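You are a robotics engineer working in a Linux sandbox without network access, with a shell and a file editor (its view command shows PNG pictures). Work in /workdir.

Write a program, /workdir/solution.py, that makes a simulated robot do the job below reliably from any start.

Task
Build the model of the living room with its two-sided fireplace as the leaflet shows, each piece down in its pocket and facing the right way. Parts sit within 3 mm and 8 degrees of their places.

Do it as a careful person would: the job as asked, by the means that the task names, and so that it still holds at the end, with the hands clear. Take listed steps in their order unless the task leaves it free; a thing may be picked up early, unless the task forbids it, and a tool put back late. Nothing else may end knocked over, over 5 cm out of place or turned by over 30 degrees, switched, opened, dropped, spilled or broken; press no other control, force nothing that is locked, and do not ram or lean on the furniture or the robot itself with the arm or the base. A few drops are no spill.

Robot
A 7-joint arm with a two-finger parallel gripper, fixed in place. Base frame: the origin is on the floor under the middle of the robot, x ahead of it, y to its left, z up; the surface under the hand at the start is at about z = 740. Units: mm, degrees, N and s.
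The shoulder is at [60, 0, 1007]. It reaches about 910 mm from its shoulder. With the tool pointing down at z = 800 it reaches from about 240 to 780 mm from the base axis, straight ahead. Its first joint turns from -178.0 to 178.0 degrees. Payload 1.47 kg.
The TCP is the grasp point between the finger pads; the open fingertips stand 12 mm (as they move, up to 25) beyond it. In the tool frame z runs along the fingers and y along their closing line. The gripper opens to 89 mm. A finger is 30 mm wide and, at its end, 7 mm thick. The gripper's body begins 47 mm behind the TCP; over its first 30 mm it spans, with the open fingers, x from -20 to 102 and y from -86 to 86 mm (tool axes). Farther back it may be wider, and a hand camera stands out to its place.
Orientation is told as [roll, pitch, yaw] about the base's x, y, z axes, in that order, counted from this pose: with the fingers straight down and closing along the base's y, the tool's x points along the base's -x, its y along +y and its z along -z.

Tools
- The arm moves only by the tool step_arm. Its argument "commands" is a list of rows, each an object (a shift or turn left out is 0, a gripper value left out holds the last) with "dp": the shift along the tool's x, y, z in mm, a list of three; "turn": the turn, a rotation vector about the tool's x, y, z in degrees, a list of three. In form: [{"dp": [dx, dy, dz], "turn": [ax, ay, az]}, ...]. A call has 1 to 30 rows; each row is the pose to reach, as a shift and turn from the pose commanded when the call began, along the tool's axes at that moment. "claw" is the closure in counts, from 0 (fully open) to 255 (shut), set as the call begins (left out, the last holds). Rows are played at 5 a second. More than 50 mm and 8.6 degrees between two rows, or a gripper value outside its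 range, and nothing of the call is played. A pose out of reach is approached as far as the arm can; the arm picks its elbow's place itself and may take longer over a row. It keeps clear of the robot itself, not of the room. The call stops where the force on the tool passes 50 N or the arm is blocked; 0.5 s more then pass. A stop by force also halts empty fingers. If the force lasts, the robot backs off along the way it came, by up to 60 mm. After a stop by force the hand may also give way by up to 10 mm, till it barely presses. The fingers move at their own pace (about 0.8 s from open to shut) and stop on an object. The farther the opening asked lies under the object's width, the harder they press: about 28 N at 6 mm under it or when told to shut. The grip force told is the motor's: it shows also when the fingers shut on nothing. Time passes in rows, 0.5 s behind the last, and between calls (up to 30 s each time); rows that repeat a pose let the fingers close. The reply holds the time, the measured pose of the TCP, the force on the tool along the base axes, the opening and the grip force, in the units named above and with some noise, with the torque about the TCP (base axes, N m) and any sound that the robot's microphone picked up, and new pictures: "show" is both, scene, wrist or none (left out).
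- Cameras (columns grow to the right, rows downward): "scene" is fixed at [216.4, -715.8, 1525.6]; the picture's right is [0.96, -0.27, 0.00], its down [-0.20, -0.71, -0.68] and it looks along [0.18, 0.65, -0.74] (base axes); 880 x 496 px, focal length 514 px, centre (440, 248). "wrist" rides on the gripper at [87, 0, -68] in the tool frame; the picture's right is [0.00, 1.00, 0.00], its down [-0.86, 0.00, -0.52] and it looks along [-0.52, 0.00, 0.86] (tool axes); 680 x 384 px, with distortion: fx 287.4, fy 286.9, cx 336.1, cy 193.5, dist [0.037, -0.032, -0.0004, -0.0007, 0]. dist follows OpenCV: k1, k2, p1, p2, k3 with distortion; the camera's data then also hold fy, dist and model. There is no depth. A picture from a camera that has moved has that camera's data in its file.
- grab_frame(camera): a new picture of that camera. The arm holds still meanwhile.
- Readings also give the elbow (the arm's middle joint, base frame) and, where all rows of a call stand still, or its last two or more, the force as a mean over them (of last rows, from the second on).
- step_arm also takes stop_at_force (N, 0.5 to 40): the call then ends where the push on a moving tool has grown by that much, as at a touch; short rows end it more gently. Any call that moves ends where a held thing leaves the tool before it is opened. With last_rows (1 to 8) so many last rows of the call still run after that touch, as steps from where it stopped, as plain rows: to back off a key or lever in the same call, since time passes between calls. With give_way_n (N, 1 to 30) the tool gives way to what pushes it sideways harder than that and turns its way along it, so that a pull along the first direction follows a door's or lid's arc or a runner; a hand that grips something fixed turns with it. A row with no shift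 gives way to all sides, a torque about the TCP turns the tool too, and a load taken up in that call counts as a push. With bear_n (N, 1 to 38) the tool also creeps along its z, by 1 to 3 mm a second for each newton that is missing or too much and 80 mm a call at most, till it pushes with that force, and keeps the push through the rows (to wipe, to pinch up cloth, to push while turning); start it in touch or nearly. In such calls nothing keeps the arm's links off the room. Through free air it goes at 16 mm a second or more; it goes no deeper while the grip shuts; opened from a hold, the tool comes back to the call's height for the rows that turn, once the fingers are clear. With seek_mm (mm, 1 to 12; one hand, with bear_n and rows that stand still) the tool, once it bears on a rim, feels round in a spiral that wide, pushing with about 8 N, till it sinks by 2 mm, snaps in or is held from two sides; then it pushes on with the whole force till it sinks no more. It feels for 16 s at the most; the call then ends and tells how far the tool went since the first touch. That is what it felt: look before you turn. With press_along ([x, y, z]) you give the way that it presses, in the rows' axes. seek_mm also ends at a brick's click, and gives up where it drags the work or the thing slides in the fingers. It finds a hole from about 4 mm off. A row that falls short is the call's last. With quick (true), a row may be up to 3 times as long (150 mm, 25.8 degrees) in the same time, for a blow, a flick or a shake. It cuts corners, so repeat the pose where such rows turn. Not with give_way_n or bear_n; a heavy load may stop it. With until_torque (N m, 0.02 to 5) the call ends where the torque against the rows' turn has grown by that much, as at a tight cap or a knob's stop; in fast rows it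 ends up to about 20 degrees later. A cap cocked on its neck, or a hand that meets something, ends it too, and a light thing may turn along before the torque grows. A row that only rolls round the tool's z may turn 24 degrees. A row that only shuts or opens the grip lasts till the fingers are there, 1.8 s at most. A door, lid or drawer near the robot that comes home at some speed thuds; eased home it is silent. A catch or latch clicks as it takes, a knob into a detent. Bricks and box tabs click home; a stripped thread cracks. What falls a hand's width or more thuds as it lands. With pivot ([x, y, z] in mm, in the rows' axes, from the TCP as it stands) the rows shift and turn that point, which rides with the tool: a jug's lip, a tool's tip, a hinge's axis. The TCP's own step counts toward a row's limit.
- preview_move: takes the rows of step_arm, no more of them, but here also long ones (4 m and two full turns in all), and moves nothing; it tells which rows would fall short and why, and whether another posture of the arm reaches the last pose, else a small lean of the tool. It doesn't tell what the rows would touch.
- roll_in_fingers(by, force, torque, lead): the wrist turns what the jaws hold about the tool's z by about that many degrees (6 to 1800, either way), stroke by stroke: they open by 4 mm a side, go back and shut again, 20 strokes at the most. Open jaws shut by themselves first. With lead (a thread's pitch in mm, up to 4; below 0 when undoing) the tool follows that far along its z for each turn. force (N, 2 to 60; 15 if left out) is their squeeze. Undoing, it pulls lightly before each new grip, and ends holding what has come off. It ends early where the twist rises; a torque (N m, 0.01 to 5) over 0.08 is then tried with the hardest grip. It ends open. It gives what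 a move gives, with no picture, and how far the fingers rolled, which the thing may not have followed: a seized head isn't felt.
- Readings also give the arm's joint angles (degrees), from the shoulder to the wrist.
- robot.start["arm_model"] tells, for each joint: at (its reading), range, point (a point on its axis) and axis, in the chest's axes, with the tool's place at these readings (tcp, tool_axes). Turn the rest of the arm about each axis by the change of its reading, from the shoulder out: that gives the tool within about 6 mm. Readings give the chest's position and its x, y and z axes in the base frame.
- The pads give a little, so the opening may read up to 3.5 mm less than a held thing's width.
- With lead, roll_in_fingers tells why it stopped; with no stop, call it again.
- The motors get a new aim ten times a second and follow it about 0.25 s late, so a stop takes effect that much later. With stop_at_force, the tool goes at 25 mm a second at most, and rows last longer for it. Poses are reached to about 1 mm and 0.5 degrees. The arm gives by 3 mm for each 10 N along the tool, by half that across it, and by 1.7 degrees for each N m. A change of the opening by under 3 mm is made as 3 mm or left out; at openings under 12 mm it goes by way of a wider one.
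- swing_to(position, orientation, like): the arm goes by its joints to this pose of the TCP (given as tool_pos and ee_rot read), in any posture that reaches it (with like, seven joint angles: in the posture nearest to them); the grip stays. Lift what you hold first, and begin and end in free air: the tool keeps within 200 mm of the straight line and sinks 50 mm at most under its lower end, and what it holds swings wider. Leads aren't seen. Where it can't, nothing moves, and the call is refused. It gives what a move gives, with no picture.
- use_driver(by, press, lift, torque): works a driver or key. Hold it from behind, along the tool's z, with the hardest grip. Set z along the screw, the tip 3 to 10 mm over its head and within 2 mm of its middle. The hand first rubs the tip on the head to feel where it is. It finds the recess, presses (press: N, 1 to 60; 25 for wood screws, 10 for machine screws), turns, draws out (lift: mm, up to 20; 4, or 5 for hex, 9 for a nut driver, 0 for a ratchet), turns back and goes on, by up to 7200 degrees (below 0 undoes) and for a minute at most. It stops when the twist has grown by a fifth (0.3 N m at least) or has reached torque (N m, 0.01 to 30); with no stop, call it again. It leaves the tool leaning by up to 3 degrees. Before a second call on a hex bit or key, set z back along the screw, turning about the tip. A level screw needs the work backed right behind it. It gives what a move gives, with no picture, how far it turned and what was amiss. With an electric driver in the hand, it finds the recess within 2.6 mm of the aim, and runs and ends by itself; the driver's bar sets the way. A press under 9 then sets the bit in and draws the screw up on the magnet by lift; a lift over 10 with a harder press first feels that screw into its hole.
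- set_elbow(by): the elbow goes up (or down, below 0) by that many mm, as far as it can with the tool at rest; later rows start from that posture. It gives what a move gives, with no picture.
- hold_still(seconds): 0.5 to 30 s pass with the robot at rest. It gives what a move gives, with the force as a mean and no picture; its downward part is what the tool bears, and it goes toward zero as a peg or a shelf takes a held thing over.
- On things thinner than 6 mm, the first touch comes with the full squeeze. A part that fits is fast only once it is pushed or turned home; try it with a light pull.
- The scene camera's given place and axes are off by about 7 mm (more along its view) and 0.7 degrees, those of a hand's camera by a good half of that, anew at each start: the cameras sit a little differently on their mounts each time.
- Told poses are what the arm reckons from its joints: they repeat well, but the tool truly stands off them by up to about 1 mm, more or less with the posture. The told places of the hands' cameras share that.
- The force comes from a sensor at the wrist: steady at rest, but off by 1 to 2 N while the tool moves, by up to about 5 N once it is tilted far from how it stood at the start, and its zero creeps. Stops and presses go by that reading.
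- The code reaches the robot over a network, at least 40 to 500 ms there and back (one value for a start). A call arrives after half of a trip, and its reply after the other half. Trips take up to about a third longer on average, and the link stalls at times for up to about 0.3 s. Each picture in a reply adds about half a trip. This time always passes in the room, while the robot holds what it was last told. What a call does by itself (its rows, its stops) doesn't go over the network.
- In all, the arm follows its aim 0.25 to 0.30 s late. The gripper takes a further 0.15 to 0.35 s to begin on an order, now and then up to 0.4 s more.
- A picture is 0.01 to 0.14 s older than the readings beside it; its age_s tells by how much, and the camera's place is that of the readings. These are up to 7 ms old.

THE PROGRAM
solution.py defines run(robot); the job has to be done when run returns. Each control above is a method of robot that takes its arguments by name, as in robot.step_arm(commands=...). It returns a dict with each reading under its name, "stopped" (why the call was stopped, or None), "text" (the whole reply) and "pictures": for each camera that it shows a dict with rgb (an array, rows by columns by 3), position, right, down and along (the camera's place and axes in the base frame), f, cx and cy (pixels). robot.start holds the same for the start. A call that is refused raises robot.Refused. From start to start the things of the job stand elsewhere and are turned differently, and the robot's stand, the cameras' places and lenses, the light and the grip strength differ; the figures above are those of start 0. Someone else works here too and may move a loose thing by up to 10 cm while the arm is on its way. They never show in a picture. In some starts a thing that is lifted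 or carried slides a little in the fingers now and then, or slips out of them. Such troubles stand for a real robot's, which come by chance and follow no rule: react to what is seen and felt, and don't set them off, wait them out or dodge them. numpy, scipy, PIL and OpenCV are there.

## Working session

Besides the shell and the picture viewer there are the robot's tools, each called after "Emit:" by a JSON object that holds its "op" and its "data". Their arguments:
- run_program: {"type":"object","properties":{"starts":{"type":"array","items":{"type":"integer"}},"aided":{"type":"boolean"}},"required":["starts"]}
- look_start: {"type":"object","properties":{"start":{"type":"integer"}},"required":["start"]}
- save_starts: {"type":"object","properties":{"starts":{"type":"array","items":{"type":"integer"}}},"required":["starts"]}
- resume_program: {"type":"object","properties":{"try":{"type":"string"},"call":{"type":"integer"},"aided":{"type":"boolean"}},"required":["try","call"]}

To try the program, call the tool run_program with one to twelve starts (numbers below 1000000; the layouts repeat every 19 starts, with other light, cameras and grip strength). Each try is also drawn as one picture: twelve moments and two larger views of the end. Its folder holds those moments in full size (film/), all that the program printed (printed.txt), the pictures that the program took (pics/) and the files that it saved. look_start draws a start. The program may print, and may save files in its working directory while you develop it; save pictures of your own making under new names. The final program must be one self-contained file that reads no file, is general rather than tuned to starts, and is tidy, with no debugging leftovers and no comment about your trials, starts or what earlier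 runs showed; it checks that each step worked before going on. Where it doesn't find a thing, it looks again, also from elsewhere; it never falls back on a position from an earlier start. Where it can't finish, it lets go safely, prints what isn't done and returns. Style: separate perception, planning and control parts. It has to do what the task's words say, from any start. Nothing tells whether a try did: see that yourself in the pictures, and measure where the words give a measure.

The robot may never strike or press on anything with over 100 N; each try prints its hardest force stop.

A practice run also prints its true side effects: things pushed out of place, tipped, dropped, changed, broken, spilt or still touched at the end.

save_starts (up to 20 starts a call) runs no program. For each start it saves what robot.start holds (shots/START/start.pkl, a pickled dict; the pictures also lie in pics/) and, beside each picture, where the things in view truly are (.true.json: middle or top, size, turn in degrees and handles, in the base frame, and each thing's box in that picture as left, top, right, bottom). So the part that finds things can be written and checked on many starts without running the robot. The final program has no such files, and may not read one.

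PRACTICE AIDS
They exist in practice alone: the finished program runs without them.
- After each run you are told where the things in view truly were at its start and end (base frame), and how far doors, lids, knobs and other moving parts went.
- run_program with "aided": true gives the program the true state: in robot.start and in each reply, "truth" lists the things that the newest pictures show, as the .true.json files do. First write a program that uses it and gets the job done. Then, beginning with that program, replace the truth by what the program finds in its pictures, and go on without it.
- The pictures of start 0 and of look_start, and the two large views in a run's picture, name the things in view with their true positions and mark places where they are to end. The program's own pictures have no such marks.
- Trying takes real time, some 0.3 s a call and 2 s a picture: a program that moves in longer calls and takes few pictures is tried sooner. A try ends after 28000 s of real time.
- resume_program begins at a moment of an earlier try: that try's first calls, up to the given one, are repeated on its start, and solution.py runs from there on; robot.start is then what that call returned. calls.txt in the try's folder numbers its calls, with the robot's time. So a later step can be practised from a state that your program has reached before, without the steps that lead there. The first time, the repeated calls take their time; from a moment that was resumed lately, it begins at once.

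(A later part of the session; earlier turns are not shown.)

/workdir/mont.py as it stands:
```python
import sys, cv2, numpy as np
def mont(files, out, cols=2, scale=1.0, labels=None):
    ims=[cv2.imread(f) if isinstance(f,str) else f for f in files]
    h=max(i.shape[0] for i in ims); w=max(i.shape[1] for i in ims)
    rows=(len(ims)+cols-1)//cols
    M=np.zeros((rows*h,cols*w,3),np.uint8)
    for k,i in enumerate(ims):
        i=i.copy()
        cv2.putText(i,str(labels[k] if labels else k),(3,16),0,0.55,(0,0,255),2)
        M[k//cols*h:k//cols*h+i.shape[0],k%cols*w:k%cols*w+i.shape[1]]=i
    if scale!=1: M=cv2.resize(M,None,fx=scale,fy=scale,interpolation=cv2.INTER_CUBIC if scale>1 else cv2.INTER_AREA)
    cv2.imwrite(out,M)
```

View /workdir/v/b.png

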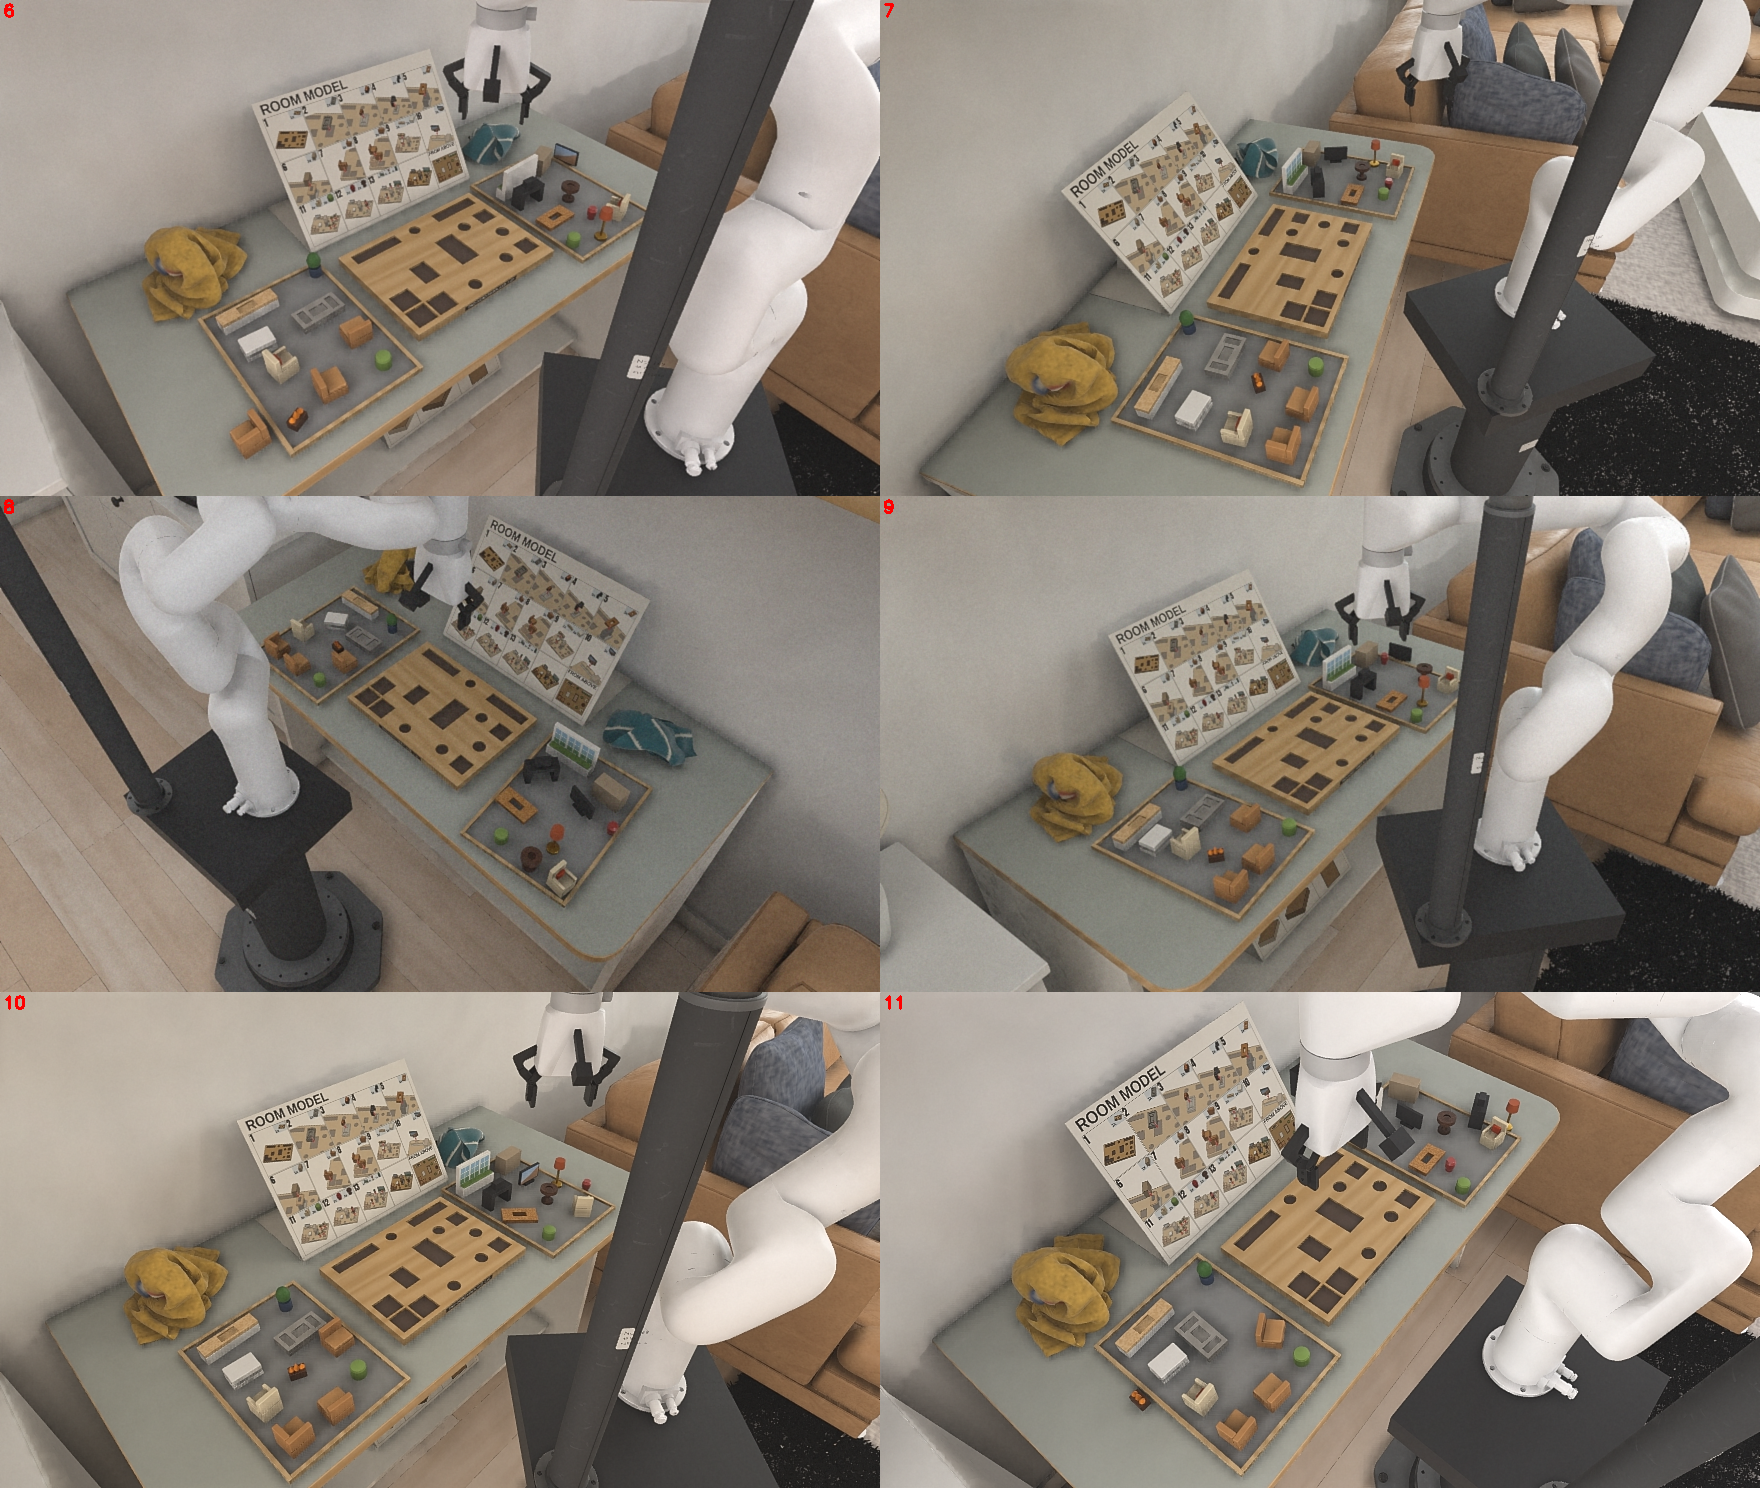

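View /workdir/v/c.png

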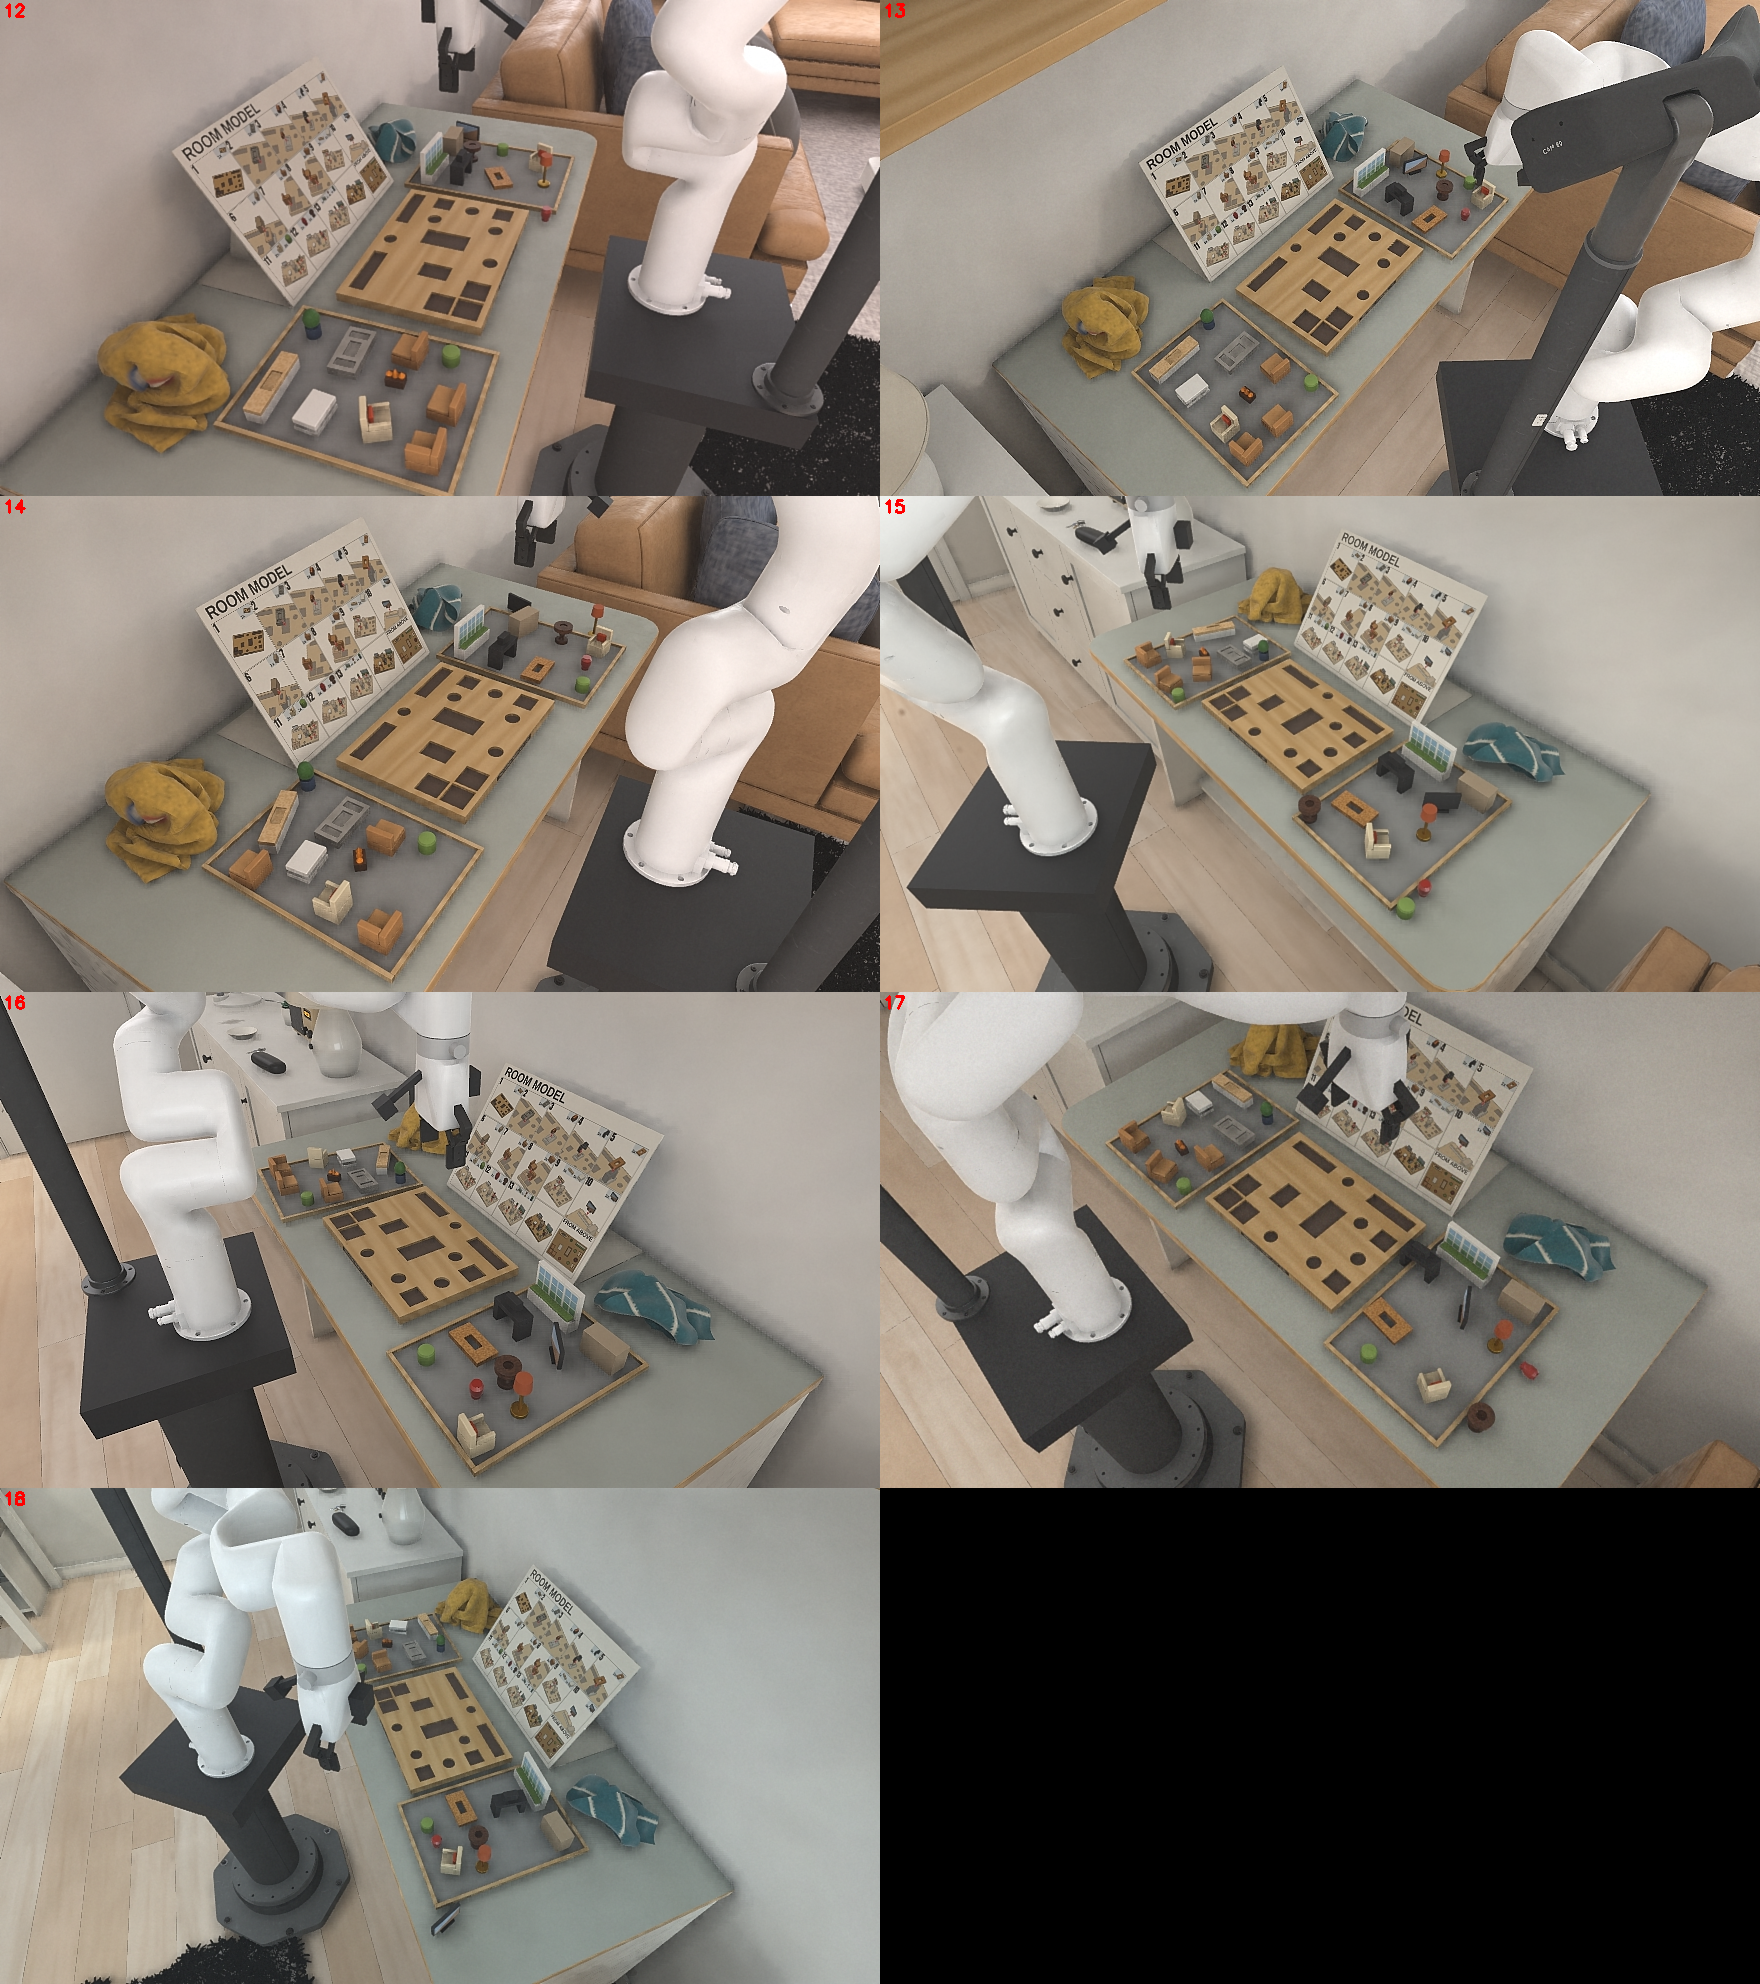

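```bash
cd /workdir; cat > geo.py <<'E'
import numpy as np, pickle, json, cv2
def ray(c,u,v):
    if 'dist' in c:
        K=np.array([[c['f'],0,c['cx']],[0,c['fy'],c['cy']],[0,0,1]])
        x,y=cv2.undistortPoints(np.array([[[u,v]]],float),K,np.array(c['dist'],float))[0,0]
    else: x,y=(u-c['cx'])/c['f'],(v-c['cy'])/c['f']
    return x*np.array(c['right'])+y*np.array(c['down'])+np.array(c['along'])
def hit(c,u,v,z):
    d=ray(c,u,v);p=np.array(c['position']);return p+d*(z-p[2])/d[2]
def tri(obs):
    A=np.zeros((3,3));b=np.zeros(3)
    for c,u,v in obs:
        d=ray(c,u,v);d/=np.linalg.norm(d);M=np.eye(3)-np.outer(d,d);A+=M;b+=M@np.array(c['position'])
    return np.linalg.solve(A,b)
def start(i): return pickle.load(open(f'shots/{i}/start.pkl','rb'))
E
python3 -c "
from geo import *
s=start(0)['pictures']['scene'];w=start(0)['pictures']['wrist']
np.set_printoptions(precision=1,suppress=True)
a=hit(s,497,152,742);b=hit(s,577,277,742);print(a,b,np.linalg.norm(a-b))
for p in [(375,176),(480,160),(540,260),(419,293)]: print(hit(s,*p,755))
for p in [(49,55),(369,34),(368,231),(139,237)]: print(hit(w,*p,755))
print(hit(w,388,255,742),hit(w,132,261,742))
# top corners: assume perpendicular to bottom edge
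e=(b-a)/np.linalg.norm(b-a)
for base,uv in [(a,(566,45)),(b,(686,155))]:
    d=ray(s,*uv);p=s['position'];t=(base-p)@e/(d@e);print(p+t*d)
from scipy.optimize import least_squares
r=least_squares(lambda t:[*(s['position']+t[0]*ray(s,566,45)+(b-a)-s['position']-t[1]*ray(s,686,155))],[1000,1000])
print(s['position']+r.x[0]*ray(s,566,45),s['position']+r.x[1]*ray(s,686,155),r.fun)
"
```

```text
[636.8 256.2 742. ] [ 650.2 -168.2  742. ] 424.58112037588904
[322.9 230.  755. ]
[579.2 221.2 755. ]
[ 591.3 -117.2  755. ]
[ 338.4 -132.5  755. ]
[ 329.3 -146.1  755. ]
[310.5 199.8 755. ]
[571.9 214.1 755. ]
[ 582.8 -134.6  755. ]
[633.  252.2 742. ] [ 645.3 -175.6  742. ]
[776.8 260.7 998.7]
[ 792.3 -163.6 1006.5]
[779.8 265.8 995.9] [ 798.  -158.2 1001.5] [-4.7 -0.3 -5.6]
```

```bash
cd /workdir; cat > solution.py <<'E'
import numpy as np, pickle, time
from scipy.spatial.transform import Rotation as Rot
R0=np.diag([-1.,1,-1])
def Rof(rpy): return Rot.from_euler('xyz',rpy,degrees=True).as_matrix()@R0
class A:
    def __init__(s,r): s.r=r; s.last=r.start; s.log=[]
    def move(s,p,rpy,**k):
        p0=np.array(s.last['tool_pos']);Ra=Rof(s.last['ee_rot'])
        dp=Ra.T@(np.array(p)-p0);rv=Rot.from_matrix(Ra.T@Rof(rpy)).as_rotvec(degrees=True)
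        n=int(max(np.linalg.norm(dp)/35,np.linalg.norm(rv)/8))+1
        rows=[{'dp':list(dp*(i+1)/n),'turn':list(rv*(i+1)/n)} for i in range(n)]
        rows+=rows[-1:]
        s.last=s.r.step_arm(commands=rows,**k)
        print(np.round(p,1),rpy,'->',s.last['tool_pos'],s.last['ee_rot'],s.last['stopped'],s.last['time_s'],s.last['joint angles'])
        s.log.append(s.last)
        return s.last
    def cam(s,c,rpy):
        return s.move(np.array(c)-Rof(rpy)@np.array([87,0,-68.]),rpy,show='wrist')
def run(robot):
    a=A(robot)
    print(robot.start.keys()); print(robot.start.get('truth'))
    n=np.array([-.866,0,.5]);up=np.array([.5,0,.866])
    a.cam(np.array([640,45,742])+up*150+n*290,[0,-29,0])
    print(a.last['text'])
    for h in (215,130,50):
        for y in (210,125,45,-40,-120):
            a.cam(np.array([640-(y-45)*.03,y,742])+up*h+n*150,[0,-29,0])
    a.move([450,45,1000],[0,0,0],show='both')
    pickle.dump(a.log,open('log.pkl','wb'))
E
```

```text
(no output)
```

Emit:
{"op": "run_program", "data": {"starts": [0], "aided": true}}

```text
start 0: the program ran to its end; ended at 42 s after 17 calls; force stops 0; side effects: none; picture: runs/003_start0/film.png
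truly, at the start (base frame, mm): model hearth middle [452.0, 311.0, 753.0], turned 2.0 degrees; model log fire middle [369.0, 361.0, 760.0], turned -86.0 degrees; model firebox middle [500.0, -229.0, 776.0], turned -2.0 degrees; model mantel middle [420.0, -233.0, 750.0], turned 2.0 degrees; model chimney middle [578.0, -357.0, 768.0], turned 4.0 degrees; model sofa corner middle [291.0, 436.0, 766.0], turned -87.0 degrees; model sofa seat middle [289.0, 361.0, 766.0], turned -93.0 degrees; model sofa seat middle [358.0, 289.0, 766.0], turned 134.0 degrees; model coffee table middle [423.0, 443.0, 757.0], turned -174.0 degrees; model media unit middle [511.0, 392.0, 758.0], turned -97.0 degrees; model television middle [475.0, -365.0, 767.0], turned 125.0 degrees; model ottoman middle [292.0, 286.0, 758.0], turned -90.0 degrees; model ottoman middle [325.0, -336.0, 758.0], turned -115.0 degrees; model armchair middle [369.0, 436.0, 771.0], turned -85.0 degrees; model armchair middle [409.0, -321.0, 771.0], turned -83.0 degrees; model pedestal table middle [405.0, -429.0, 760.0], turned -32.0 degrees
truly, at the end (base frame, mm): model hearth middle [452.0, 311.0, 753.0], turned 2.0 degrees; model log fire middle [369.0, 361.0, 760.0], turned -86.0 degrees; model firebox middle [500.0, -229.0, 776.0], turned -2.0 degrees; model mantel middle [420.0, -233.0, 750.0], turned 2.0 degrees; model chimney middle [578.0, -357.0, 768.0], turned 4.0 degrees; model sofa corner middle [291.0, 436.0, 766.0], turned -87.0 degrees; model sofa seat middle [289.0, 361.0, 766.0], turned -93.0 degrees; model sofa seat middle [358.0, 289.0, 766.0], turned 134.0 degrees; model coffee table middle [423.0, 443.0, 757.0], turned -174.0 degrees; model media unit middle [511.0, 392.0, 758.0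], turned -97.0 degrees; model television middle [475.0, -365.0, 767.0], turned 125.0 degrees; model ottoman middle [292.0, 286.0, 758.0], turned -90.0 degrees; model ottoman middle [325.0, -336.0, 758.0], turned -115.0 degrees; model armchair middle [369.0, 436.0, 771.0], turned -85.0 degrees; model armchair middle [409.0, -321.0, 771.0], turned -83.0 degrees; model pedestal table middle [405.0, -429.0, 760.0], turned -32.0 degrees
1000.1]
ee_rot: [-0.2, -28.7, 0.0]
force: [0.0, -0.2, 0.1]
ft_torque: [0.03, 0.04, 0.03]
gripper_width: 88.8
grip_force: 0.0
joint angles: [53.8, -14.1, -46.8, 132.2, -25.8, 31.0, -155.5]
elbow: [69.1, -52.1, 1300.0]
joints allow a turn about the tool's z of: [350.0, -40.0]
chest position: [0.0, -0.1, 1007.2]
chest axes: [[1.0, 0.0, 0.0], [0.0, 1.0, 0.0], [0.0, 0.0, 1.0]]
[721.7 210.  985.9] [0, -29, 0] -> [721.5, 211.3, 986.0] [0.1, -29.4, 0.0] None 5.3 [51.3, 30.3, -38.9, 91.3, 14.2, 36.6, -168.3]
[724.3 125.  985.9] [0, -29, 0] -> [724.2, 124.6, 986.3] [0.2, -29.0, 0.0] None 7.3 [36.6, 23.4, -28.7, 97.5, 9.2, 33.4, -173.8]
[726.7  45.  985.9] [0, -29, 0] -> [726.7, 45.1, 986.4] [0.0, -28.9, 0.1] None 9.6 [10.3, 19.4, -6.8, 100.2, 0.3, 31.7, -175.8]
[729.2 -40.  985.9] [0, -29, 0] -> [729.3, -40.3, 986.5] [-0.2, -29.0, 0.0] None 11.7 [-26.4, 21.5, 25.6, 99.3, -13.1, 32.6, -175.4]
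[ 731.6 -120.   985.9] [0, -29, 0] -> [731.5, -120.3, 985.2] [0.2, -29.1, -0.1] None 13.9 [-50.5, 30.2, 47.2, 95.0, -26.2, 36.4, -175.5]
[679.2 210.  912.3] [0, -29, 0] -> [678.7, 211.2, 911.5] [-0.3, -28.8, 0.1] None 17.4 [-13.2, 28.8, 38.5, 103.6, -50.7, 34.4, -124.3]
[681.8 125.  912.3] [0, -29, 0] -> [681.6, 124.3, 912.7] [0.1, -29.1, -0.2] None 19.6 [-25.2, 24.8, 40.0, 110.4, -45.9, 27.5, -134.6]
[684.2  45.  912.3] [0, -29, 0] -> [684.9, 45.4, 911.6] [0.1, -29.0, 0.2] None 21.9 [-36.1, 23.9, 42.2, 113.3, -41.0, 23.7, -146.4]
[686.7 -40.  912.3] [0, -29, 0] -> [686.9, -40.6, 912.5] [0.0, -29.0, 0.1] None 23.9 [-47.5, 25.2, 45.2, 113.4, -35.9, 22.4, -159.3]
[ 689.1 -120.   912.3] [0, -29, 0] -> [688.7, -119.9, 911.6] [0.0, -29.0, 0.0] None 26.1 [-59.4, 31.0, 51.4, 109.9, -37.6, 24.9, -167.5]
[639.2 210.  843. ] [0, -29, 0] -> [640.4, 210.4, 843.5] [-0.1, -29.0, 0.1] None 29.5 [-11.3, 29.4, 33.9, 112.8, -63.5, 26.0, -110.2]
[641.8 125.  843. ] [0, -29, 0] -> [640.7, 124.5, 842.7] [0.0, -29.0, 0.0] None 31.6 [-21.7, 25.5, 33.1, 119.3, -61.6, 18.4, -118.7]
[644.2  45.  843. ] [0, -29, 0] -> [644.5, 45.4, 843.5] [0.0, -29.0, 0.0] None 33.6 [-32.3, 24.6, 34.1, 122.1, -57.2, 13.6, -130.8]
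[646.7 -40.  843. ] [0, -29, 0] -> [646.4, -40.4, 842.5] [0.1, -29.0, -0.3] None 35.6 [-45.2, 26.4, 37.7, 122.6, -51.5, 11.3, -145.6]
[ 649.1 -120.   843. ] [0, -29, 0] -> [649.0, -119.6, 843.2] [0.0, -28.9, 0.2] None 37.7 [-57.8, 31.1, 43.4, 119.7, -46.6, 13.0, -160.6]
[ 450   45 1000] [0, 0, 0] -> [449.8, 45.2, 999.7] [0.2, -0.1, 0.0] None 40.9 [-107.3, 31.6, 124.8, 126.8, -26.4, 74.1, -150.5]
```

```bash
cd /workdir; ls -R runs/003_start0 | head -80; head -c 1500 runs/003_start0/printed.txt; python3 -c "
from mont import *
import glob
f=sorted(glob.glob('runs/003_start0/pics/*wrist.png'));print(f)
ims=[cv2.imread(x)[::-1,::-1] for x in f]
cv2.imwrite('v/a.png',cv2.resize(ims[1] if len(ims)>17 else ims[0],None,fx=2.5,fy=2.5,interpolation=cv2.INTER_CUBIC))
mont(ims,'v/b.png',3)
"
```

```text
runs/003_start0:
calls.txt
film
film.png
log.pkl
pics
printed.txt
solution.py

runs/003_start0/film:
00_0s.png
01_5s.png
02_5s.png
03_12s.png
04_17s.png
05_24s.png
06_24s.png
07_30s.png
08_36s.png
09_41s.png
10_41s.png
11_42s.png

runs/003_start0/pics:
000_scene.json
000_scene.png
000_wrist.json
000_wrist.png
001_wrist.json
001_wrist.png
002_wrist.json
002_wrist.png
004_wrist.json
004_wrist.png
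005_wrist.json
005_wrist.png
006_wrist.json
006_wrist.png
008_wrist.json
008_wrist.png
009_wrist.json
009_wrist.png
011_wrist.json
011_wrist.png
012_wrist.json
012_wrist.png
013_wrist.json
013_wrist.png
015_wrist.json
015_wrist.png
016_wrist.json
016_wrist.png
018_wrist.json
018_wrist.png
019_wrist.json
019_wrist.png
020_wrist.json
020_wrist.png
022_wrist.json
022_wrist.png
023_scene.json
023_scene.png
023_wrist.json
023_wrist.png
dict_keys(['stopped', 'text', 'time_s', 'tool_pos', 'ee_rot', 'force', 'ft_torque', 'gripper_width', 'grip_force', 'joint angles', 'elbow', 'chest position', 'chest axes', 'truth', 'pictures', 'arm_model'])
[{'name': 'model hearth', 'centre': [452.0, 311.0, 753.0], 'size': [44.0, 84.0, 16.0], 'yaw': 2.0, 'tilt': 0, 'foot_top_z': [745.0, 761.0]}, {'name': 'model log fire', 'centre': [369.0, 361.0, 760.0], 'size': [18.0, 28.0, 30.0], 'yaw': -86.0, 'tilt': 0, 'foot_top_z': [745.0, 775.0]}, {'name': 'model firebox', 'centre': [500.0, -229.0, 776.0], 'size': [30.0, 68.0, 63.0], 'yaw': -2.0, 'tilt': 0, 'foot_top_z': [745.0, 808.0]}, {'name': 'model mantel', 'centre': [420.0, -233.0, 750.0], 'size': [42.0, 78.0, 10.0], 'yaw': 2.0, 'tilt': 0, 'foot_top_z': [745.0, 755.0]}, {'name': 'model chimney', 'centre': [578.0, -357.0, 768.0], 'size': [32.0, 64.0, 46.0], 'yaw': 4.0, 'tilt': 0, 'foot_top_z': [745.0, 791.0]}, {'name': 'model sofa corner', 'centre': [291.0, 436.0, 766.0], 'size': [42.0, 42.0, 42.0], 'yaw': -87.0, 'tilt': 0, 'foot_top_z': [745.0, 787.0]}, {'name': 'model sofa seat', 'centre': [289.0, 361.0, 766.0], 'size': [42.0, 42.0, 42.0], 'yaw': -93.0, 'tilt': 0, 'foot_top_z': [745.0, 787.0]}, {'name': 'model sofa seat', 'centre': [358.0, 289.0, 766.0], 'size': [42.0, 42.0, 42.0], 'yaw': 134.0, 'tilt': 0, 'foot_top_z': [745.0, 787.0]}, {'name': 'model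 coffee table', 'centre': [423.0, 443.0, 757.0], 'size': [36.0, 52.0, 24.0], 'yaw': -174.0, 'tilt': 0, 'foot_top_z': [745.0, 769.0['runs/003_start0/pics/000_wrist.png', 'runs/003_start0/pics/001_wrist.png', 'runs/003_start0/pics/002_wrist.png', 'runs/003_start0/pics/004_wrist.png', 'runs/003_start0/pics/005_wrist.png', 'runs/003_start0/pics/006_wrist.png', 'runs/003_start0/pics/008_wrist.png', 'runs/003_start0/pics/009_wrist.png', 'runs/003_start0/pics/011_wrist.png', 'runs/003_start0/pics/012_wrist.png', 'runs/003_start0/pics/013_wrist.png', 'runs/003_start0/pics/015_wrist.png', 'runs/003_start0/pics/016_wrist.png', 'runs/003_start0/pics/018_wrist.png', 'runs/003_start0/pics/019_wrist.png', 'runs/003_start0/pics/020_wrist.png', 'runs/003_start0/pics/022_wrist.png', 'runs/003_start0/pics/023_wrist.png']
```

View /workdir/v/b.png

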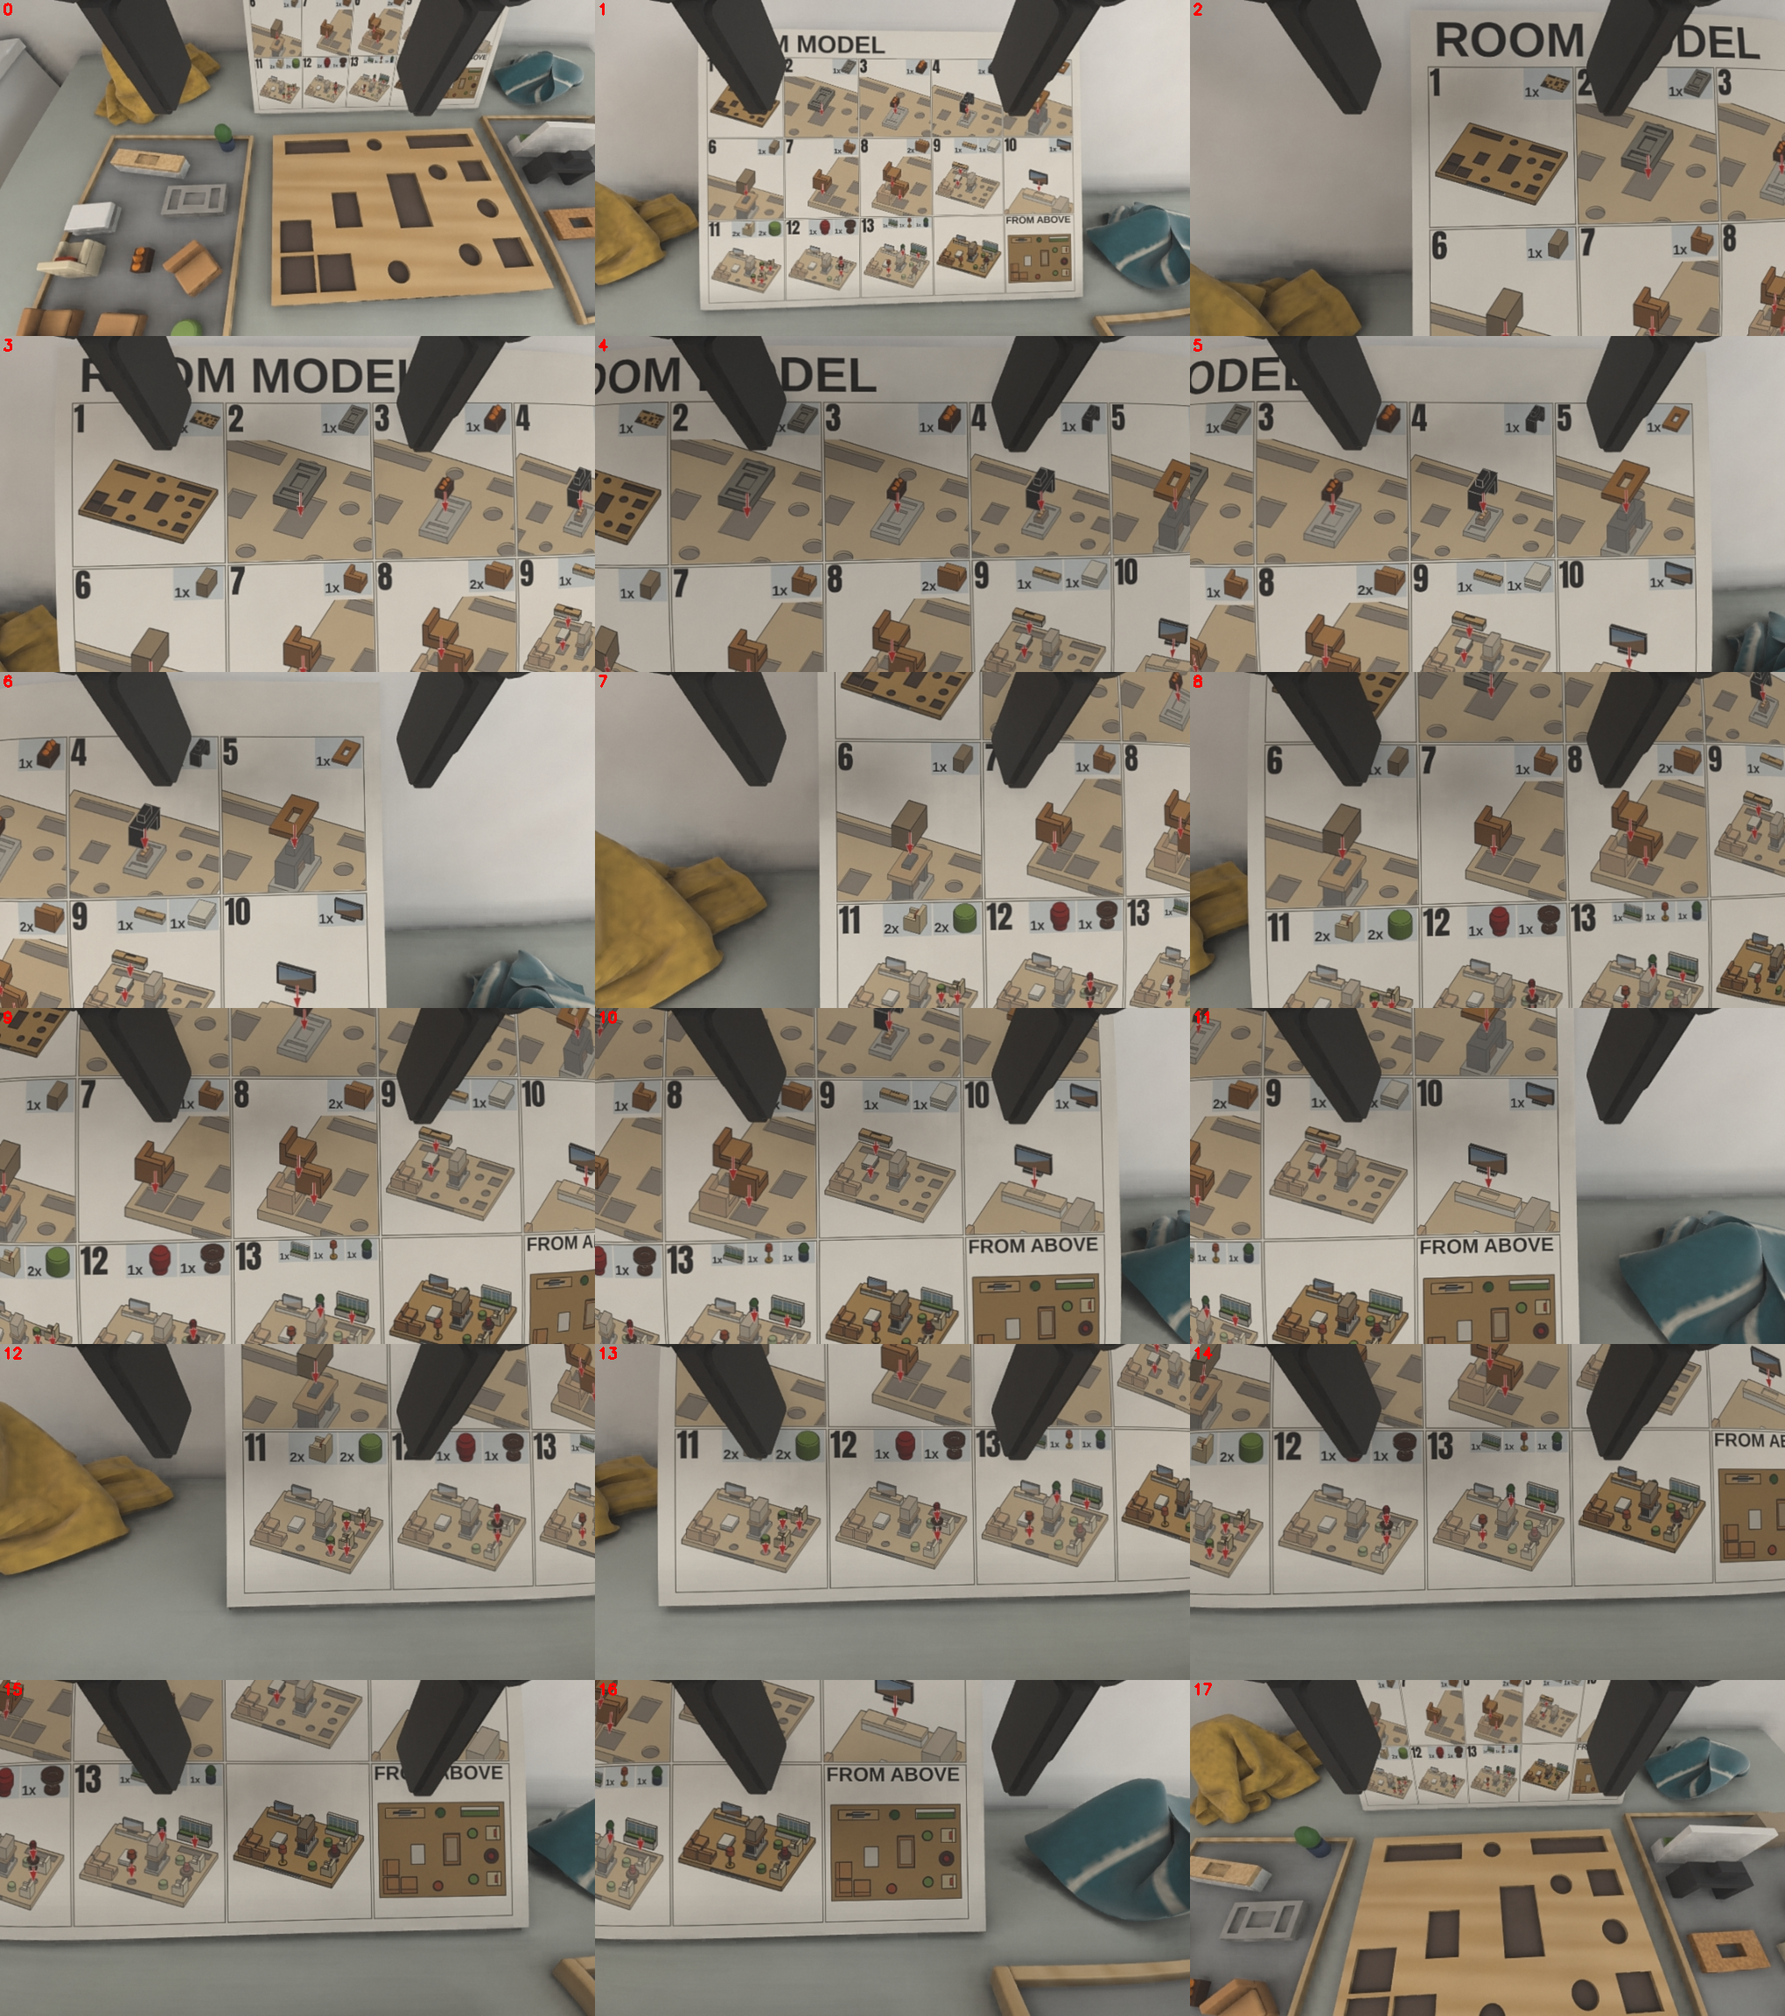

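```bash
cd /workdir; python3 -c "
from mont import *
import glob
f=sorted(glob.glob('runs/003_start0/pics/*wrist.png'))
ims=[cv2.imread(x)[::-1,::-1] for x in f]
def c(k,x,y,w=190,h=200,s=4.6):
    i=ims[k][y:y+h,x:x+w]; i=np.clip(i*1.3,0,255).astype(np.uint8); return cv2.resize(i,None,fx=s,fy=s,interpolation=cv2.INTER_LANCZOS4)
mont([c(16,255,80),c(16,85,80),c(15,80,80),c(13,260,90)],'v/a.png',2)
mont([c(12,270,90,s=3.2),c(8,255,70,s=3.2),c(9,255,70,s=3.2),c(10,250,70,s=3.2),c(11,250,70,s=3.2),c(7,265,70,s=3.2),c(5,245,70,s=3.2),c(6,245,70,s=3.2),c(4,255,70,s=3.2)],'v/b.png',3)
"
```

```text
(no output)
```

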